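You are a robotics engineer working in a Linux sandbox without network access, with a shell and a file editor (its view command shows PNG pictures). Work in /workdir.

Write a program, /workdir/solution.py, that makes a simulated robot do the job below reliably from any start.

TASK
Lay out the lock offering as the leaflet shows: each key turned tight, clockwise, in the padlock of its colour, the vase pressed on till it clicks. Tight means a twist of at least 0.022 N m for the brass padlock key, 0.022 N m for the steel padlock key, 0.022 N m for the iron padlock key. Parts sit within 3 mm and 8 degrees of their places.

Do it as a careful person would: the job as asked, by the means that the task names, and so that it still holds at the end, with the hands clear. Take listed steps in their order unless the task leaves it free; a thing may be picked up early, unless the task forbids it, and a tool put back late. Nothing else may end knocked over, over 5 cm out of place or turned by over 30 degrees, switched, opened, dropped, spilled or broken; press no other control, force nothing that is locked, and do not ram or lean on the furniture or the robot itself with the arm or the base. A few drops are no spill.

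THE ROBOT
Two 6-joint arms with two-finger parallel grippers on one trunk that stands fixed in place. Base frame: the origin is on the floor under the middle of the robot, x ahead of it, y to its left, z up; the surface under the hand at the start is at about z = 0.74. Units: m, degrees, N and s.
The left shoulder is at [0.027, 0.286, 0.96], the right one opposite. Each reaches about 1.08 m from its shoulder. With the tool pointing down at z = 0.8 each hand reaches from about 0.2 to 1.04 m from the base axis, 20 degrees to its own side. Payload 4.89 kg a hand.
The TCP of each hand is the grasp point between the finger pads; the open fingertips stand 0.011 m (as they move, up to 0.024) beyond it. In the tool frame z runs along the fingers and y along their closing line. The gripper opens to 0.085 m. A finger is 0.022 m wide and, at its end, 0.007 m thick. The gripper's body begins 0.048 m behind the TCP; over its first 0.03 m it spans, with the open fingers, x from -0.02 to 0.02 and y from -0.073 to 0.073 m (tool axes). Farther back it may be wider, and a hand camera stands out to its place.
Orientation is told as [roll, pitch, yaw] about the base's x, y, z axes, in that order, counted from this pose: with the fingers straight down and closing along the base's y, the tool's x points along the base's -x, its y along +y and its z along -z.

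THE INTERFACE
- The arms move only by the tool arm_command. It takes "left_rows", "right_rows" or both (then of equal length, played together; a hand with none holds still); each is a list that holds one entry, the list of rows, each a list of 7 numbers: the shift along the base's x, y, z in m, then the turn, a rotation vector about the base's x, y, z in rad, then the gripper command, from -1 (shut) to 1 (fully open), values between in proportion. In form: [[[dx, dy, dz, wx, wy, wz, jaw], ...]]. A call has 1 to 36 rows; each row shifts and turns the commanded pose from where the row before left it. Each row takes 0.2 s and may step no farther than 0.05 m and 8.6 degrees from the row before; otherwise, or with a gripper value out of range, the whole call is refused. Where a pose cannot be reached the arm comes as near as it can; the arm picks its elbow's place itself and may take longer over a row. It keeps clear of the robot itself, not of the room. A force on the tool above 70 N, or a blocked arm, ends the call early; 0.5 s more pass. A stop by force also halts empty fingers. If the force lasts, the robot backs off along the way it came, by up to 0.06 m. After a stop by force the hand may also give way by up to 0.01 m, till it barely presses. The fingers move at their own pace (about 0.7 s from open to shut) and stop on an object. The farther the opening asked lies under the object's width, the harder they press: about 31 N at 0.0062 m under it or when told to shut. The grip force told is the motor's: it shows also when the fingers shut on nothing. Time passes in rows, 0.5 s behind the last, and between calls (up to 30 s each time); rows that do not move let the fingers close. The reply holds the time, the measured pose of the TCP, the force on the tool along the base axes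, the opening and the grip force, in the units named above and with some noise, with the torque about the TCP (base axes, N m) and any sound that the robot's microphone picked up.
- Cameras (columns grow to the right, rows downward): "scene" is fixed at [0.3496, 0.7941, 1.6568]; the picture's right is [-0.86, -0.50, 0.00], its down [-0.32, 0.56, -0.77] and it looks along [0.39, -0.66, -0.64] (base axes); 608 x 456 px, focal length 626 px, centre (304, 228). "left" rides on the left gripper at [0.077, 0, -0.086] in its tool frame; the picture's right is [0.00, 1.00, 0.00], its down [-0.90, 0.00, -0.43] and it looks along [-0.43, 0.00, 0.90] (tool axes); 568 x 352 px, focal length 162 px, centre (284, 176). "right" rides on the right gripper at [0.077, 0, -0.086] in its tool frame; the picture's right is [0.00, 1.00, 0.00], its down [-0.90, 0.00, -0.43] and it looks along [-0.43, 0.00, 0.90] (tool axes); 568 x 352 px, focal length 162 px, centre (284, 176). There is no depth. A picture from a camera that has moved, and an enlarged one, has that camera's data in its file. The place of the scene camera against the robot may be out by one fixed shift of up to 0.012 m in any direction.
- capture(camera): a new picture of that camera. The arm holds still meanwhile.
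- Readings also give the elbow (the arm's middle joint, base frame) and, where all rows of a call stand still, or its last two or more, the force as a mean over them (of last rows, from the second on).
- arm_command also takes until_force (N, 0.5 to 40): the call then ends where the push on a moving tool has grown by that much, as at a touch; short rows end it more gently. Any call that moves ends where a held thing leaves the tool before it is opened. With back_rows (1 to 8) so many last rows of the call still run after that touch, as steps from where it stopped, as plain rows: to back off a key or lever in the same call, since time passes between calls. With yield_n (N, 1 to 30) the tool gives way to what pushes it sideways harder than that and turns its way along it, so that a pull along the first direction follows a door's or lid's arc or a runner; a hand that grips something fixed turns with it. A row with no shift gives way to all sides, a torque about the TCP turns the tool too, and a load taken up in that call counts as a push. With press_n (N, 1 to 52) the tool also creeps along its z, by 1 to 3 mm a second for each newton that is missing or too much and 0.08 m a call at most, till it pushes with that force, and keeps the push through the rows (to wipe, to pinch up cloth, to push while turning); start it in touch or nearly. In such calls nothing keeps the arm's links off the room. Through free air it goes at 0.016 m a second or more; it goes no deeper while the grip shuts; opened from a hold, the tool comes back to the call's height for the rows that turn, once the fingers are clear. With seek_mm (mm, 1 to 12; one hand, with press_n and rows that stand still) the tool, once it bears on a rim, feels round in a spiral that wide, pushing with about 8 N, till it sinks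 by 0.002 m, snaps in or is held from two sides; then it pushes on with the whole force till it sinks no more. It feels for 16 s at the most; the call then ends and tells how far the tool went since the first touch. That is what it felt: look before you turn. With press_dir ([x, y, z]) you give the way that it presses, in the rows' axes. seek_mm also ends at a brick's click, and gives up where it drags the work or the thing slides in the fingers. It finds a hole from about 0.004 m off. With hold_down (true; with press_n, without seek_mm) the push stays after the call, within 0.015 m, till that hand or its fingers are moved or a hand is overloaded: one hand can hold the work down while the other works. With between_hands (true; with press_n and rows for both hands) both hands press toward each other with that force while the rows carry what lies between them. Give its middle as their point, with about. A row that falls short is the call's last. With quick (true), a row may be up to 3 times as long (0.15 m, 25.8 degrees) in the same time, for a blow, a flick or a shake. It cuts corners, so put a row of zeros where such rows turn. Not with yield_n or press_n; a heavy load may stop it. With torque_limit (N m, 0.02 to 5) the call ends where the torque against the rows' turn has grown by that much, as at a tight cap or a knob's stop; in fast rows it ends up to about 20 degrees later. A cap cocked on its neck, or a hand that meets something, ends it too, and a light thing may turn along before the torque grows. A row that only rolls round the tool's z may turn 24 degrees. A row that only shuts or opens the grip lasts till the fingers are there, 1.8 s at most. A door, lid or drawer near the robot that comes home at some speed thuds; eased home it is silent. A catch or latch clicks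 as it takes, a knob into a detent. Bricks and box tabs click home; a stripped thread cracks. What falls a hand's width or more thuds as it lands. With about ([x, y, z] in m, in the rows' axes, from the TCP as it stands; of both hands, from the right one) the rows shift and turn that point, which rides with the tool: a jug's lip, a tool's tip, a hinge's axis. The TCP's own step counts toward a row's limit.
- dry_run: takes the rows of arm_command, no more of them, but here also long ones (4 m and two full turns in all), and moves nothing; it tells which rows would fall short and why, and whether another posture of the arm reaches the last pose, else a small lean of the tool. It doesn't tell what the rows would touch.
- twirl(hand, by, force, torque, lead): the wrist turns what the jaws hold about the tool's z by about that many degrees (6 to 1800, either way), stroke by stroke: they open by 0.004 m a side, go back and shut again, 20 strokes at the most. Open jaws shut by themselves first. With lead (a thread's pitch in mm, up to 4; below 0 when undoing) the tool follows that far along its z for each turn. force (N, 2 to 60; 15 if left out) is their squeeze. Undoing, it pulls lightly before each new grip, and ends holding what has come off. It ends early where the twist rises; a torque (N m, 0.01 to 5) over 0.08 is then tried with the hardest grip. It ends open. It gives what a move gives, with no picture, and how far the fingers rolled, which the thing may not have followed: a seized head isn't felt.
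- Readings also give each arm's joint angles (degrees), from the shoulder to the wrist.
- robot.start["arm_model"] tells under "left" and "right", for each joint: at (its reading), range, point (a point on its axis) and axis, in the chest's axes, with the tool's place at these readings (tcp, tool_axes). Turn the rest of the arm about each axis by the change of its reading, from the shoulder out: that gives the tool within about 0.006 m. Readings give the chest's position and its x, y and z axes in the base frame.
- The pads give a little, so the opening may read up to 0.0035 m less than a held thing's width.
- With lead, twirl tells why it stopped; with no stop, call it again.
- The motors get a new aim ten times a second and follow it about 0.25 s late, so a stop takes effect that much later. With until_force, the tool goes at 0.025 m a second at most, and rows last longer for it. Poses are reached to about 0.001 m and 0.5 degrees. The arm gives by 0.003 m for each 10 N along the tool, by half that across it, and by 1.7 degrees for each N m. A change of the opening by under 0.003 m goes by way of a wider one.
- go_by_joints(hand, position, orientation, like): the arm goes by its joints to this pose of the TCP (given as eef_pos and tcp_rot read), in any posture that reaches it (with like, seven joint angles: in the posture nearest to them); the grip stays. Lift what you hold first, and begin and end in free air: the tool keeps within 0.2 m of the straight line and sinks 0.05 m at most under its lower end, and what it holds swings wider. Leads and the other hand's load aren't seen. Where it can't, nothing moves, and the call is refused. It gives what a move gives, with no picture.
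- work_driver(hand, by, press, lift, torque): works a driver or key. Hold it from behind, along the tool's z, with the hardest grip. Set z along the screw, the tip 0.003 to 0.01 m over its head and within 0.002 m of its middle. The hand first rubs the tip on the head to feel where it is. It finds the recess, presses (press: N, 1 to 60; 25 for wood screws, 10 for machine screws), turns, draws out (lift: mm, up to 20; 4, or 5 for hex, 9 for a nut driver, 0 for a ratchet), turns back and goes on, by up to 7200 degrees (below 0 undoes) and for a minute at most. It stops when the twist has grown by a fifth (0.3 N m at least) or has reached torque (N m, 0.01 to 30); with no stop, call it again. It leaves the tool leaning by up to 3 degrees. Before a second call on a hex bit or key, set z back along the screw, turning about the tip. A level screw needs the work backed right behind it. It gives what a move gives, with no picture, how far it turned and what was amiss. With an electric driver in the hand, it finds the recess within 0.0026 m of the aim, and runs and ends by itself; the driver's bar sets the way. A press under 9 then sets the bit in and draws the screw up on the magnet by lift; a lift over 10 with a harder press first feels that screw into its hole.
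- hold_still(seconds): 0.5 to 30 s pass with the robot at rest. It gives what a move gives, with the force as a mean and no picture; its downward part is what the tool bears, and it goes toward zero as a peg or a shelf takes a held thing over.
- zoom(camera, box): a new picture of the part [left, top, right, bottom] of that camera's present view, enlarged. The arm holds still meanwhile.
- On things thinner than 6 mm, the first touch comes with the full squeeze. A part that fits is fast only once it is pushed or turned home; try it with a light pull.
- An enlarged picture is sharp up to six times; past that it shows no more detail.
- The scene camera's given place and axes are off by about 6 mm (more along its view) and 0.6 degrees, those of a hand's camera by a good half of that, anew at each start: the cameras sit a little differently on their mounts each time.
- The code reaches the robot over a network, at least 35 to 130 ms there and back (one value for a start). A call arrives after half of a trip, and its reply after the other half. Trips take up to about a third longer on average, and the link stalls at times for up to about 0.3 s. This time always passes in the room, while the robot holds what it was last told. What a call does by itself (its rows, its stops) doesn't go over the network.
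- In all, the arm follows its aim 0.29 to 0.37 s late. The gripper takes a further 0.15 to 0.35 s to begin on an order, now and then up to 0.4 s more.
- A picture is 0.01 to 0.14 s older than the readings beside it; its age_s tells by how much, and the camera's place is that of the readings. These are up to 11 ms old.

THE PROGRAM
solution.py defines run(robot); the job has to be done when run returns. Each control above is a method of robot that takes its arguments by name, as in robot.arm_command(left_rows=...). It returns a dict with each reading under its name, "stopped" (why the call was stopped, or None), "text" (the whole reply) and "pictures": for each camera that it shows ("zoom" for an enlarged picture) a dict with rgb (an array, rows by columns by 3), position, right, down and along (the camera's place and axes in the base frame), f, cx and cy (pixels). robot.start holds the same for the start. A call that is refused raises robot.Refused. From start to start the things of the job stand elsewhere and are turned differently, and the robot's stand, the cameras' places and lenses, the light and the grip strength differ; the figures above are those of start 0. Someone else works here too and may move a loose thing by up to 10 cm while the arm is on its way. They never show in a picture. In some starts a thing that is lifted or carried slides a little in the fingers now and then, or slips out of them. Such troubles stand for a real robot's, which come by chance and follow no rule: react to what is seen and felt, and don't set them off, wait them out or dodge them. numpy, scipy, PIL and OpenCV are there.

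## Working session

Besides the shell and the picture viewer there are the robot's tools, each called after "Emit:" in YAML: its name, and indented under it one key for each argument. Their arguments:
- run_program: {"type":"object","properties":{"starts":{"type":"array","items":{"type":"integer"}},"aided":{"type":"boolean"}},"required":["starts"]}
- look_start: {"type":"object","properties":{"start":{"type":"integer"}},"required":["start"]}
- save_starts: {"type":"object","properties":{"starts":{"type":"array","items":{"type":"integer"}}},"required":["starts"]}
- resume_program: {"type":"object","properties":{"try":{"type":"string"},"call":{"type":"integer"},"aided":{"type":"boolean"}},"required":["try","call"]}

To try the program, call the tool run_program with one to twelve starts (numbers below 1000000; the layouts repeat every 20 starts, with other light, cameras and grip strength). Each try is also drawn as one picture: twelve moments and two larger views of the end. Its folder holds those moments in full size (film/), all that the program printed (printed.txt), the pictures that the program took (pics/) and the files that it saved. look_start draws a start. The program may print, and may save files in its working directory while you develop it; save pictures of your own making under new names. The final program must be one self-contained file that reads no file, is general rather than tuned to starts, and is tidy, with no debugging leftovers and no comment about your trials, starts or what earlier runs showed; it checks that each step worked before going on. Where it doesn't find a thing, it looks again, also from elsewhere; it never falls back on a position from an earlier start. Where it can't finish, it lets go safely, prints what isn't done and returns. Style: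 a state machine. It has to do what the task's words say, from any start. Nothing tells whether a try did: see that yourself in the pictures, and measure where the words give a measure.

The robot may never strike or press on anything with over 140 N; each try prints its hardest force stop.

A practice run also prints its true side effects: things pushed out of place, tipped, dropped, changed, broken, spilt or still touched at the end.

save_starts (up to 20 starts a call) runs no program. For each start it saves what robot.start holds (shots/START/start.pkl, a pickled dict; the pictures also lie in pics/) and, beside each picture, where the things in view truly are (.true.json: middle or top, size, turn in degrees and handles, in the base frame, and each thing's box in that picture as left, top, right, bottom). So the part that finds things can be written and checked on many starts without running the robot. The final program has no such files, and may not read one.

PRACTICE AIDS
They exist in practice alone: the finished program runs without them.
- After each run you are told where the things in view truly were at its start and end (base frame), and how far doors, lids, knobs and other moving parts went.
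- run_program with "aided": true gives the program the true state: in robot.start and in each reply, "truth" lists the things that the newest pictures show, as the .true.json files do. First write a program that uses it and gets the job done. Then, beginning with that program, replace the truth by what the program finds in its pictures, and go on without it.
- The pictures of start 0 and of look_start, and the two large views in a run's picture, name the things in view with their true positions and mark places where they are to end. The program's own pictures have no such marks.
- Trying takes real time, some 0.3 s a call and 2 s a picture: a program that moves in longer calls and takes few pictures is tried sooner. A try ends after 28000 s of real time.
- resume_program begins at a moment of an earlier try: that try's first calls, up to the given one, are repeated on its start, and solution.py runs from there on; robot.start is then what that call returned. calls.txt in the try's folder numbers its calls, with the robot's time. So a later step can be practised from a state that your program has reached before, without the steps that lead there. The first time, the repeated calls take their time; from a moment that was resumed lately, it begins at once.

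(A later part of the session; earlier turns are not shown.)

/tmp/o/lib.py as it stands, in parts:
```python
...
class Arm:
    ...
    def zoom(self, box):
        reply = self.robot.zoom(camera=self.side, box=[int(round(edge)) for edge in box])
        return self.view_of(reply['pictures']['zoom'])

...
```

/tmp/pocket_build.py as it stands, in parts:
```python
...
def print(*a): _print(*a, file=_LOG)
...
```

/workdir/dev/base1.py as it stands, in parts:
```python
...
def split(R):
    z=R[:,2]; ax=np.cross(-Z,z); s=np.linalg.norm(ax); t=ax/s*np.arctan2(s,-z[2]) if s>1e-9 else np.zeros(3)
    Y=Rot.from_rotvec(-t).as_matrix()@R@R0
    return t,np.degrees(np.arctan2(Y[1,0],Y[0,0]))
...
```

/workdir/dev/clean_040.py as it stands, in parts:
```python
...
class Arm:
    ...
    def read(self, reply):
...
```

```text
brass key: 0.1 mm off, 0.9 mm up, tilted 2.3, turned -72.3
brass key: turned by 108 degrees, to a twist of 0.062 N m
brass key: 0.3 mm off, -0.2 mm up, tilted 1.0, turned -0.2
brass padlock: 0.2 mm off, -0.6 mm up, tilted 0.4, turned -4.4
brass padlock: 0.6 mm off, -0.6 mm up, tilted 0.4, turned -0.6
iron key: 0.5 mm off, 0.8 mm up, tilted 1.4, turned 0.8
iron key: turned by 188 degrees, to a twist of 0.078 N m
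iron key: 0.6 mm off, 0.5 mm up, tilted 2.6, turned 1.3
iron padlock: 0.5 mm off, -0.1 mm up, tilted 0.4, turned -5.6
iron padlock: 0.4 mm off, -0.3 mm up, tilted 0.6, turned -0.3
rice cup: 0.2 mm off, -0.1 mm up, tilted 2.0, turned 0.0
turmeric cup: 0.6 mm off, -0.4 mm up, tilted 1.1, turned 0.0
kumkum cup: 0.7 mm off, -0.8 mm up, tilted 0.2, turned 0.0
vase: 0.0 mm off, -0.2 mm up, tilted 0.4, turned 0.0
rose: 0.2 mm off, 1.1 mm up, tilted 4.8, turned 0.0
The lock offering is laid out.

start 307: the program ran to its end; ended at 1075 s after 568 calls; force stops 0; side effects: none; picture: runs/040_start307/film.png
truly, at the start (base frame, m): copper lock dish middle [0.78, 0.126, 0.769], turned -92.0 degrees; brass padlock middle [0.878, 0.313, 0.758], turned -7.0 degrees; steel padlock middle [0.778, 0.309, 0.758], turned 116.0 degrees; iron padlock middle [0.648, 0.319, 0.756], turned -30.0 degrees; kumkum cup middle [0.744, -0.247, 0.754], turned -75.0 degrees; turmeric cup middle [0.81, -0.06, 0.763], turned 15.0 degrees; rice cup middle [0.597, 0.141, 0.754], turned -45.0 degrees; pink rose middle [0.699, -0.136, 0.775], turned 164.0 degrees; brass padlock key middle [0.866, -0.072, 0.775], turned -92.0 degrees; steel padlock key middle [0.865, -0.117, 0.775], turned -92.0 degrees; iron padlock key middle [0.867, -0.027, 0.775], turned -92.0 degrees; brass bud vase middle [0.817, -0.212, 0.761], turned 47.0 degrees
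truly, at the end (base frame, m): copper lock dish middle [0.78, 0.126, 0.769], turned -92.0 degrees; brass padlock middle [0.837, 0.124, 0.776], turned -2.0 degrees; steel padlock middle [0.753, 0.176, 0.776], turned 118.0 degrees; iron padlock middle [0.75, 0.078, 0.776], turned -122.0 degrees; kumkum cup middle [0.813, 0.18, 0.781], turned -77.0 degrees; turmeric cup middle [0.81, 0.071, 0.781], turned 12.0 degrees; rice cup middle [0.718, 0.128, 0.781], turned -47.0 degrees; pink rose middle [0.78, 0.127, 0.817], turned 162.0 degrees; brass padlock key middle [0.827, 0.125, 0.795], turned 179.0 degrees; steel padlock key middle [0.758, 0.168, 0.795], turned 118.0 degrees; iron padlock key middle [0.755, 0.087, 0.795], turned 59.0 degrees; brass bud vase middle [0.78, 0.126, 0.792], turned 121.0 degrees
steel padlock: 0.4 mm off, -0.2 mm up, tilted 0.3, turned -0.5
brass padlock: 0.7 mm off, -0.5 mm up, tilted 1.5, turned 0.6
iron padlock: 0.7 mm off, -0.3 mm up, tilted 1.0, turned 0.2
steel key: 0.1 mm off, 0.5 mm up, tilted 3.0, turned 0.2
steel key: turned by 188 degrees, to a twist of 0.085 N m
steel key: 0.1 mm off, 0.5 mm up, tilted 2.4, turned -0.9
steel padlock: 0.7 mm off, -0.3 mm up, tilted 0.4, turned -6.6
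steel padlock: 0.2 mm off, 0.1 mm up, tilted 0.4, turned 0.2
brass key: 0.5 mm off, 0.8 mm up, tilted 0.8, turned 0.2
brass key: turned by 147 degrees, to a twist of 0.004 N m
brass key: 0.4 mm off, 1.5 mm up, tilted 1.2, turned 35.4
brass key: turned by 39 degrees, to a twist of 0.097 N m
brass key: 0.4 mm off, 0.2 mm up, tilted 0.9, turned 0.6
brass padlock: 0.6 mm off, -0.7 mm up, tilted 1.0, turned -5.7
brass padlock: 0.4 mm off, -0.6 mm up, tilted 0.8, turned -0.2
iron key: 0.3 mm off, 0.6 mm up, tilted 1.7, turned 1.4
iron key: turned by 188 degrees, to a twist of 0.078 N m
iron key: 0.2 mm off, 0.4 mm up, tilted 1.7, turned 1.1
iron padlock: 0.6 mm off, -0.3 mm up, tilted 0.6, turned -6.3
iron padlock: 0.5 mm off, -0.4 mm up, tilted 0.8, turned 0.4
turmeric cup: 0.3 mm off, -0.3 mm up, tilted 2.1, turned 0.0
kumkum cup: 0.6 mm off, -0.4 mm up, tilted 0.1, turned 0.0
rice cup: 0.3 mm off, -0.1 mm up, tilted 1.8, turned 0.0
vase: 0.4 mm off, -0.5 mm up, tilted 0.6, turned 0.0
rose: 2.7 mm off, 0.4 mm up, tilted 3.3, turned 0.0
The lock offering is laid out.

start 308: the program ran to its end; ended at 1152 s after 647 calls; force stops 0; side effects: none; picture: runs/040_start308/film.png
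truly, at the start (base frame, m): copper lock dish middle [0.785, 0.015, 0.769], turned -90.0 degrees; brass padlock middle [0.783, 0.246, 0.758], turned 107.0 degrees; steel padlock middle [0.61, 0.095, 0.749], turned 56.0 degrees; iron padlock middle [0.554, -0.004, 0.749], turned -176.0 degrees; kumkum cup middle [0.779, -0.197, 0.763], turned 19.0 degrees; turmeric cup middle [0.661, -0.303, 0.754], turned 59.0 degrees; rice cup middle [0.621, -0.137, 0.754], turned -90.0 degrees; pink rose middle [0.628, 0.01, 0.766], turned 119.0 degrees; brass padlock key middle [0.877, -0.18, 0.775], turned -90.0 degrees; steel padlock key middle [0.877, -0.225, 0.775], turned -90.0 degrees; iron padlock key middle [0.877, -0.135, 0.775], turned -90.0 degrees; brass bud vase middle [0.557, -0.251, 0.761], turned 85.0 degrees; blue felt board middle [0.785, 0.015, 0.754], turned -90.0 degrees
truly, at the end (base frame, m): copper lock dish middle [0.785, 0.016, 0.769], turned -91.0 degrees; brass padlock middle [0.842, 0.015, 0.776], turned -1.0 degrees; steel padlock middle [0.756, 0.065, 0.776], turned 120.0 degrees; iron padlock middle [0.756, -0.032, 0.776], turned -121.0 degrees; kumkum cup middle [0.817, 0.071, 0.781], turned 93.0 degrees; turmeric cup middle [0.816, -0.039, 0.781], turned 58.0 degrees; rice cup middle [0.722, 0.017, 0.781], turned -87.0 degrees; pink rose middle [0.784, 0.017, 0.817], turned 103.0 degrees; brass padlock key middle [0.832, 0.015, 0.795], turned 178.0 degrees; steel padlock key middle [0.761, 0.057, 0.795], turned 121.0 degrees; iron padlock key middle [0.761, -0.024, 0.795], turned 61.0 degrees; brass bud vase middle [0.785, 0.016, 0.792], turned 84.0 degrees
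steel padlock: 0.2 mm off, -0.5 mm up, tilted 0.4, turned 0.0
iron padlock: 0.8 mm off, -0.3 mm up, tilted 1.2, turned 0.8
brass padlock: 0.6 mm off, -0.6 mm up, tilted 0.8, turned -0.6
steel key: 0.1 mm off, 0.9 mm up, tilted 2.1, turned 1.3
steel key: turned by 187 degrees, to a twist of 0.110 N m
steel key: 0.2 mm off, 0.7 mm up, tilted 2.1, turned 1.2
steel padlock: 0.8 mm off, -0.7 mm up, tilted 0.5, turned -6.5
steel padlock: 0.8 mm off, -0.4 mm up, tilted 0.3, turned 0.9
brass key: 0.1 mm off, 0.5 mm up, tilted 1.1, turned 0.0
brass key: turned by 188 degrees, to a twist of 0.067 N m
brass key: 0.1 mm off, 0.1 mm up, tilted 1.2, turned -0.2
brass padlock: 0.6 mm off, -0.6 mm up, tilted 0.6, turned -6.6
brass padlock: 0.9 mm off, -0.8 mm up, tilted 1.8, turned 0.7
iron key: 0.0 mm off, 0.1 mm up, tilted 2.2, turned 1.4
iron key: turned by 188 degrees, to a twist of 0.078 N m
iron key: 0.1 mm off, 0.1 mm up, tilted 2.2, turned 1.4
iron padlock: 0.5 mm off, -0.5 mm up, tilted 0.9, turned -6.2
iron padlock: 0.7 mm off, -0.4 mm up, tilted 0.9, turned 0.4
kumkum cup: 0.8 mm off, -0.3 mm up, tilted 0.9, turned 0.0
turmeric cup: 0.4 mm off, -0.7 mm up, tilted 2.6, turned 0.0
rice cup: 0.3 mm off, -0.3 mm up, tilted 1.5, turned 0.0
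vase: 0.1 mm off, -0.4 mm up, tilted 0.5, turned 0.0
rose: 2.3 mm off, 0.5 mm up, tilted 3.4, turned 0.0
The lock offering is laid out.

start 309: the program ran to its end; ended at 1048 s after 595 calls; force stops 0; side effects: none; picture: runs/040_start309/film.png
truly, at the start (base frame, m): copper lock dish middle [0.635, 0.015, 0.769], turned -90.0 degrees; brass padlock middle [0.753, 0.241, 0.758], turned 105.0 degrees; steel padlock middle [0.662, 0.264, 0.758], turned 166.0 degrees; iron padlock middle [0.56, 0.215, 0.758], turned 116.0 degrees; kumkum cup middle [0.528, -0.273, 0.754], turned 3.0 degrees; turmeric cup middle [0.668, -0.16, 0.763], turned -14.0 degrees; rice cup middle [0.491, 0.095, 0.754], turned 179.0 degrees; pink rose middle [0.453, -0.191, 0.766], turned 13.0 degrees; brass padlock key middle [0.727, -0.18, 0.775], turned -90.0 degrees; steel padlock key middle [0.727, -0.225, 0.775], turned -90.0 degrees; iron padlock key middle [0.727, -0.135, 0.775], turned -90.0 degrees; brass bud vase middle [0.465, -0.085, 0.761], turned -108.0 degrees; blue felt board middle [0.635, 0.015, 0.754], turned -90.0 degrees; lock offering leaflet middle [0.902, 0.103, 0.873], turned -87.0 degrees
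truly, at the end (base frame, m): copper lock dish middle [0.634, 0.015, 0.769], turned -90.0 degrees; brass padlock middle [0.691, 0.015, 0.776], turned 1.0 degrees; steel padlock middle [0.605, 0.064, 0.776], turned 121.0 degrees; iron padlock middle [0.606, -0.033, 0.776], turned -120.0 degrees; kumkum cup middle [0.666, 0.07, 0.781], turned 3.0 degrees; turmeric cup middle [0.666, -0.039, 0.781], turned -15.0 degrees; rice cup middle [0.571, 0.015, 0.781], turned 178.0 degrees; pink rose middle [0.633, 0.016, 0.817], turned 12.0 degrees; brass padlock key middle [0.681, 0.015, 0.795], turned -177.0 degrees; steel padlock key middle [0.61, 0.056, 0.795], turned 121.0 degrees; iron padlock key middle [0.611, -0.025, 0.795], turned 62.0 degrees; brass bud vase middle [0.634, 0.015, 0.792], turned -107.0 degrees
iron padlock: 0.5 mm off, -0.4 mm up, tilted 0.7, turned -0.1
steel padlock: 0.6 mm off, -0.4 mm up, tilted 0.3, turned -0.3
brass padlock: 0.6 mm off, -0.7 mm up, tilted 1.5, turned 0.4
steel key: 0.2 mm off, 0.7 mm up, tilted 1.4, turned 0.8
steel key: turned by 188 degrees, to a twist of 0.103 N m
steel key: 0.2 mm off, 0.4 mm up, tilted 2.7, turned 0.1
steel padlock: 0.5 mm off, -0.4 mm up, tilted 0.3, turned -6.6
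steel padlock: 1.0 mm off, -0.5 mm up, tilted 0.8, turned 0.6
brass key: 0.6 mm off, 0.1 mm up, tilted 0.7, turned 0.0
brass key: turned by 187 degrees, to a twist of 0.122 N m
brass key: 0.1 mm off, -0.0 mm up, tilted 2.9, turned 0.5
brass padlock: 0.8 mm off, -0.7 mm up, tilted 1.0, turned -5.6
brass padlock: 0.7 mm off, -0.7 mm up, tilted 1.6, turned 2.0
iron key: 0.3 mm off, 0.1 mm up, tilted 3.0, turned 0.3
iron key: turned by 185 degrees, to a twist of 0.075 N m
iron key: 0.2 mm off, 0.3 mm up, tilted 2.1, turned 0.5
iron padlock: 0.5 mm off, -0.5 mm up, tilted 0.4, turned -6.4
iron padlock: 0.6 mm off, -0.6 mm up, tilted 0.7, turned 1.0
turmeric cup: 0.4 mm off, -0.4 mm up, tilted 1.1, turned 0.0
rice cup: 0.6 mm off, -0.1 mm up, tilted 1.3, turned 0.0
kumkum cup: 0.4 mm off, -0.3 mm up, tilted 1.0, turned 0.0
vase: 0.1 mm off, -0.1 mm up, tilted 0.5, turned 0.0
rose: 2.4 mm off, 0.4 mm up, tilted 2.8, turned 0.0
The lock offering is laid out.

start 310: the program ran to its end; ended at 1142 s after 611 calls; force stops 0; side effects: none; picture: runs/040_start310/film.png
truly, at the start (base frame, m): copper lock dish middle [0.685, 0.065, 0.769], turned -90.0 degrees; brass padlock middle [0.533, 0.314, 0.751], turned -178.0 degrees; steel padlock middle [0.671, 0.319, 0.758], turned 81.0 degrees; iron padlock middle [0.487, 0.108, 0.749], turned -139.0 degrees; kumkum cup middle [0.717, -0.28, 0.754], turned -108.0 degrees; turmeric cup middle [0.617, -0.234, 0.754], turned -1.0 degrees; rice cup middle [0.929, -0.232, 0.754], turned -72.0 degrees; pink rose middle [0.828, -0.196, 0.766], turned -159.0 degrees; brass padlock key middle [0.777, -0.13, 0.775], turned -90.0 degrees; steel padlock key middle [0.777, -0.175, 0.775], turned -90.0 degrees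; iron padlock key middle [0.777, -0.085, 0.775], turned -90.0 degrees; brass bud vase middle [0.543, -0.139, 0.761], turned 0.0 degrees; blue felt board middle [0.685, 0.065, 0.754], turned -90.0 degrees; lock offering leaflet middle [0.943, 0.107, 0.873], turned -88.0 degrees
truly, at the end (base frame, m): copper lock dish middle [0.686, 0.065, 0.769], turned -91.0 degrees; brass padlock middle [0.743, 0.064, 0.776], turned -1.0 degrees; steel padlock middle [0.658, 0.115, 0.776], turned 120.0 degrees; iron padlock middle [0.656, 0.016, 0.776], turned -121.0 degrees; kumkum cup middle [0.718, 0.12, 0.781], turned -109.0 degrees; turmeric cup middle [0.717, 0.01, 0.781], turned 33.0 degrees; rice cup middle [0.624, 0.066, 0.781], turned -72.0 degrees; pink rose middle [0.686, 0.066, 0.817], turned -146.0 degrees; brass padlock key middle [0.733, 0.064, 0.795], turned -179.0 degrees; steel padlock key middle [0.663, 0.107, 0.795], turned 121.0 degrees; iron padlock key middle [0.661, 0.024, 0.795], turned 59.0 degrees; brass bud vase middle [0.686, 0.065, 0.792], turned -1.0 degrees
iron padlock: 0.3 mm off, -0.1 mm up, tilted 0.4, turned 0.3
brass padlock: 0.1 mm off, -0.5 mm up, tilted 1.4, turned 0.3
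steel padlock: 0.2 mm off, -0.4 mm up, tilted 0.6, turned 0.1
steel key: 0.4 mm off, 1.0 mm up, tilted 1.6, turned 2.9
steel key: turned by 189 degrees, to a twist of 0.105 N m
steel key: 0.2 mm off, 0.6 mm up, tilted 2.6, turned 2.8
steel padlock: 0.6 mm off, -0.5 mm up, tilted 0.4, turned -6.6
steel padlock: 0.6 mm off, -0.3 mm up, tilted 1.0, turned 0.2
brass key: 0.5 mm off, 0.6 mm up, tilted 1.2, turned 1.7
brass key: turned by 186 degrees, to a twist of 0.100 N m
brass key: 0.0 mm off, -0.0 mm up, tilted 3.3, turned 1.1
brass padlock: 0.6 mm off, -0.6 mm up, tilted 1.1, turned -5.3
brass padlock: 0.9 mm off, -0.8 mm up, tilted 1.2, turned -0.4
iron key: 0.2 mm off, 0.7 mm up, tilted 1.7, turned -1.9
iron key: turned by 186 degrees, to a twist of 0.075 N m
iron key: 0.1 mm off, 0.4 mm up, tilted 1.6, turned -0.2
iron padlock: 0.5 mm off, -0.3 mm up, tilted 0.4, turned -6.1
iron padlock: 0.5 mm off, -0.2 mm up, tilted 0.8, turned 0.1
kumkum cup: 0.7 mm off, -0.5 mm up, tilted 0.3, turned 0.0
turmeric cup, pick: the fingers closed to 0.2 mm
turmeric cup: not where it was
rice cup: 0.4 mm off, -0.3 mm up, tilted 0.9, turned 0.0
turmeric cup: 0.6 mm off, -0.1 mm up, tilted 2.5, turned 0.0
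vase: 0.0 mm off, -0.1 mm up, tilted 0.4, turned 0.0
rose: 1.6 mm off, 0.1 mm up, tilted 1.8, turned 0.0
The lock offering is laid out.

start 318: the program ran to its end; ended at 1202 s after 603 calls; force stops 0; side effects: none; picture: runs/040_start318/film.png
truly, at the start (base frame, m): copper lock dish middle [0.685, 0.065, 0.769], turned -90.0 degrees; brass padlock middle [0.589, 0.348, 0.752], turned 57.0 degrees; steel padlock middle [0.486, 0.173, 0.749], turned 122.0 degrees; iron padlock middle [0.576, 0.215, 0.758], turned -11.0 degrees; kumkum cup middle [0.496, 0.104, 0.754], turned -3.0 degrees; turmeric cup middle [0.418, 0.053, 0.754], turned -144.0 degrees; rice cup middle [0.685, -0.103, 0.763], turned 178.0 degrees; pink rose middle [0.641, -0.241, 0.766], turned -4.0 degrees; brass padlock key middle [0.777, -0.13, 0.775], turned -90.0 degrees; steel padlock key middle [0.777, -0.175, 0.775], turned -90.0 degrees; iron padlock key middle [0.777, -0.085, 0.775], turned -90.0 degrees; brass bud vase middle [0.858, -0.145, 0.751], turned 76.0 degrees; blue felt board middle [0.685, 0.065, 0.754], turned -90.0 degrees
truly, at the end (base frame, m): copper lock dish middle [0.685, 0.065, 0.769], turned -90.0 degrees; brass padlock middle [0.742, 0.065, 0.776], turned -1.0 degrees; steel padlock middle [0.657, 0.115, 0.776], turned 121.0 degrees; iron padlock middle [0.656, 0.017, 0.776], turned -119.0 degrees; kumkum cup middle [0.717, 0.12, 0.781], turned -3.0 degrees; turmeric cup middle [0.716, 0.011, 0.781], turned -145.0 degrees; rice cup middle [0.622, 0.066, 0.781], turned 177.0 degrees; pink rose middle [0.684, 0.066, 0.817], turned 8.0 degrees; brass padlock key middle [0.732, 0.066, 0.795], turned -3.0 degrees; steel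 padlock key middle [0.662, 0.106, 0.795], turned 121.0 degrees; iron padlock key middle [0.661, 0.025, 0.795], turned 61.0 degrees; brass bud vase middle [0.685, 0.065, 0.792], turned 68.0 degrees
steel padlock, bring: it slipped out of the fingers
steel padlock: 0.4 mm off, -0.3 mm up, tilted 0.3, turned -1.1
brass padlock: 0.4 mm off, -0.6 mm up, tilted 1.4, turned 0.3
iron padlock, pick: it slipped out of the fingers
iron padlock: 0.7 mm off, -0.6 mm up, tilted 0.3, turned -0.4
steel key: 0.1 mm off, 0.7 mm up, tilted 2.6, turned 1.1
steel key: turned by 186 degrees, to a twist of 0.089 N m
steel key: 0.1 mm off, 0.0 mm up, tilted 1.8, turned 1.6
steel padlock: 0.5 mm off, -0.4 mm up, tilted 0.3, turned -6.5
steel padlock: 0.2 mm off, -0.7 mm up, tilted 1.0, turned 0.4
brass key: 0.2 mm off, 0.4 mm up, tilted 3.5, turned -2.8
brass key: turned by 186 degrees, to a twist of 0.108 N m
brass key: 0.2 mm off, 0.1 mm up, tilted 3.5, turned -1.8
brass padlock: 0.9 mm off, -0.6 mm up, tilted 1.2, turned -5.5
brass padlock: 0.6 mm off, -0.6 mm up, tilted 2.1, turned -1.3
iron key: 0.1 mm off, 0.4 mm up, tilted 2.9, turned 0.1
iron key: turned by 187 degrees, to a twist of 0.078 N m
iron key: 0.1 mm off, 0.2 mm up, tilted 2.2, turned -0.4
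iron padlock: 0.6 mm off, -0.4 mm up, tilted 0.2, turned -6.3
iron padlock: 0.6 mm off, -0.4 mm up, tilted 1.1, turned 1.6
rice cup: 0.4 mm off, -0.6 mm up, tilted 0.5, turned 0.0
turmeric cup: 0.1 mm off, -0.2 mm up, tilted 2.3, turned 0.0
kumkum cup: 0.8 mm off, -0.3 mm up, tilted 1.5, turned 0.0
vase: 0.1 mm off, -0.2 mm up, tilted 0.6, turned 0.0
rose, pick: it slipped out of the fingers
rose: 1.6 mm off, 0.4 mm up, tilted 1.8, turned 0.0
The lock offering is laid out.
```

```bash
cd /workdir; cat > dev/end040.py <<'EOF'
import numpy as np,re
# dish x y yaw | 3 padlocks x y yaw | 3 cups x y | rose | 3 keys x y yaw | vase
E={300:"834 -35 -91|891 -36 -1 806 14 120 805 -84 -121|865 20 865 -90 771 -34|834 -34|881 -36 180 811 6 119 810 -76 60|834 -35",
301:"710 -14 90|653 -14 -178 738 -63 -59 739 36 60|678 -68 678 41 773 -14|711 -14|663 -13 -178 733 -55 120 734 28 62|710 -14",
302:"641 27 -91|697 24 -2 614 77 120 610 -22 -121|674 80 671 -28 578 28|640 27|687 25 1 619 68 120 616 -13 59|641 27",
303:"685 116 -90|741 115 -1 656 166 120 656 67 -119|717 170 716 62 622 117|685 117|731 115 -179 661 158 121 661 76 59|685 116",
304:"800 69 -90|857 69 0 771 118 120 771 20 -119|831 124 832 15 737 70|800 68|847 69 180 776 110 119 776 28 62|800 69",
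305:"743 -77 -90|799 -77 0 714 -28 119 714 -126 -119|774 -23 774 -131 680 -77|743 -77|789 -77 180 719 -37 119 719 -118 62|743 -77",
306:"835 -34 -90|892 -34 -1 807 15 120 807 -83 -121|867 20 867 -89 773 -34|836 -35|882 -34 180 811 7 121 812 -75 59|835 -34",
307:"780 126 -92|837 124 -2 753 176 118 750 78 -122|813 180 810 71 718 128|780 127|827 125 179 758 168 118 755 87 59|780 126",
308:"785 16 -91|842 15 -1 756 65 120 756 -32 -121|817 71 816 -39 722 17|784 17|832 15 178 761 57 121 761 -24 61|785 16",
309:"634 15 -90|691 15 1 605 64 121 606 -33 -120|666 70 666 -39 571 15|633 16|681 15 -177 610 56 121 611 -25 62|634 15",
310:"686 65 -91|743 64 -1 658 115 120 656 16 -121|718 120 717 10 624 66|686 66|733 64 -179 663 107 121 661 24 59|686 65",
318:"685 65 -90|742 65 -1 657 115 121 656 17 -119|717 120 716 11 622 66|684 66|732 66 -3 662 106 121 661 25 61|685 65"}
def check(s,e,run):
    d,p,c,r,k,v=[np.array(x.split(),float) for x in e.split('|')]; a=d[2]+90
    at=lambda R,b:d[:2]+R*np.array([np.cos(np.radians(a+b)),np.sin(np.radians(a+b))]); wr=lambda x,m:(x+m/2)%m-m/2
    p,k,c=p.reshape(3,3),k.reshape(3,3),c.reshape(3,2)
    off=[np.linalg.norm(p[i,:2]-at(57,120*i)) for i in range(3)]+[np.linalg.norm(k[i,:2]-at(47,120*i)) for i in range(3)]+[np.linalg.norm(c[i]-at(63,b)) for i,b in enumerate((60,300,180))]+[np.linalg.norm(x-d[:2]) for x in (r,v)]
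    ang=[abs(wr(p[i,2]-a-120*i,360)) for i in range(3)]+[abs(wr(k[i,2]-a-120*i,180)) for i in range(3)]
    t=open(f'/workdir/runs/{run}_start{s}/printed.txt').read(); tw={m[0]:float(m[1]) for m in re.findall(r'(\w+) key: turned by \d+ degrees, to a twist of (\S+)',t)}
    print(s,'worst %.1f mm %.0f deg'%(max(off),max(ang)),'twists',tw,'slips',t.count('slipped'),'empty',t.count('fingers closed'))
if __name__=='__main__':
    for s,e in E.items(): check(s,e,'040')
EOF
python3 dev/end040.py; python3 - <<'EOF'
import cv2,glob,numpy as np,os
ims=[]
for d in sorted(glob.glob('/workdir/runs/040_start*')):
    z=sorted(glob.glob(d+'/pics/*zoom.png'),key=lambda p:int(os.path.basename(p).split('_')[0]))[-2]
    im=cv2.resize(cv2.imread(z),(426,264)); cv2.putText(im,d[-3:],(4,20),0,.7,(0,255,0),2); ims.append(im)
cv2.imwrite('/tmp/end040.png',np.vstack([np.hstack(ims[i:i+3]) for i in range(0,12,3)]))
EOF
```

```text
300 worst 1.8 mm 1 deg twists {'steel': 0.155, 'brass': 0.1, 'iron': 0.069} slips 0 empty 0
301 worst 1.4 mm 2 deg twists {'steel': 0.064, 'brass': 0.1, 'iron': 0.08} slips 0 empty 1
302 worst 2.2 mm 2 deg twists {'steel': 0.091, 'brass': 0.064, 'iron': 0.075} slips 0 empty 0
303 worst 1.4 mm 1 deg twists {'steel': 0.105, 'brass': 0.094, 'iron': 0.078} slips 3 empty 0
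304 worst 1.0 mm 2 deg twists {'steel': 0.073, 'brass': 0.095, 'iron': 0.063} slips 2 empty 0
305 worst 1.0 mm 2 deg twists {'steel': 0.074, 'brass': 0.144, 'iron': 0.091} slips 0 empty 0
306 worst 1.4 mm 1 deg twists {'steel': 0.115, 'brass': 0.062, 'iron': 0.078} slips 0 empty 0
307 worst 1.0 mm 1 deg twists {'steel': 0.085, 'brass': 0.097, 'iron': 0.078} slips 0 empty 0
308 worst 1.6 mm 2 deg twists {'steel': 0.11, 'brass': 0.067, 'iron': 0.078} slips 0 empty 0
309 worst 1.5 mm 3 deg twists {'steel': 0.103, 'brass': 0.122, 'iron': 0.075} slips 0 empty 0
310 worst 1.1 mm 2 deg twists {'steel': 0.105, 'brass': 0.1, 'iron': 0.075} slips 0 empty 1
318 worst 1.5 mm 3 deg twists {'steel': 0.089, 'brass': 0.108, 'iron': 0.078} slips 3 empty 0
```

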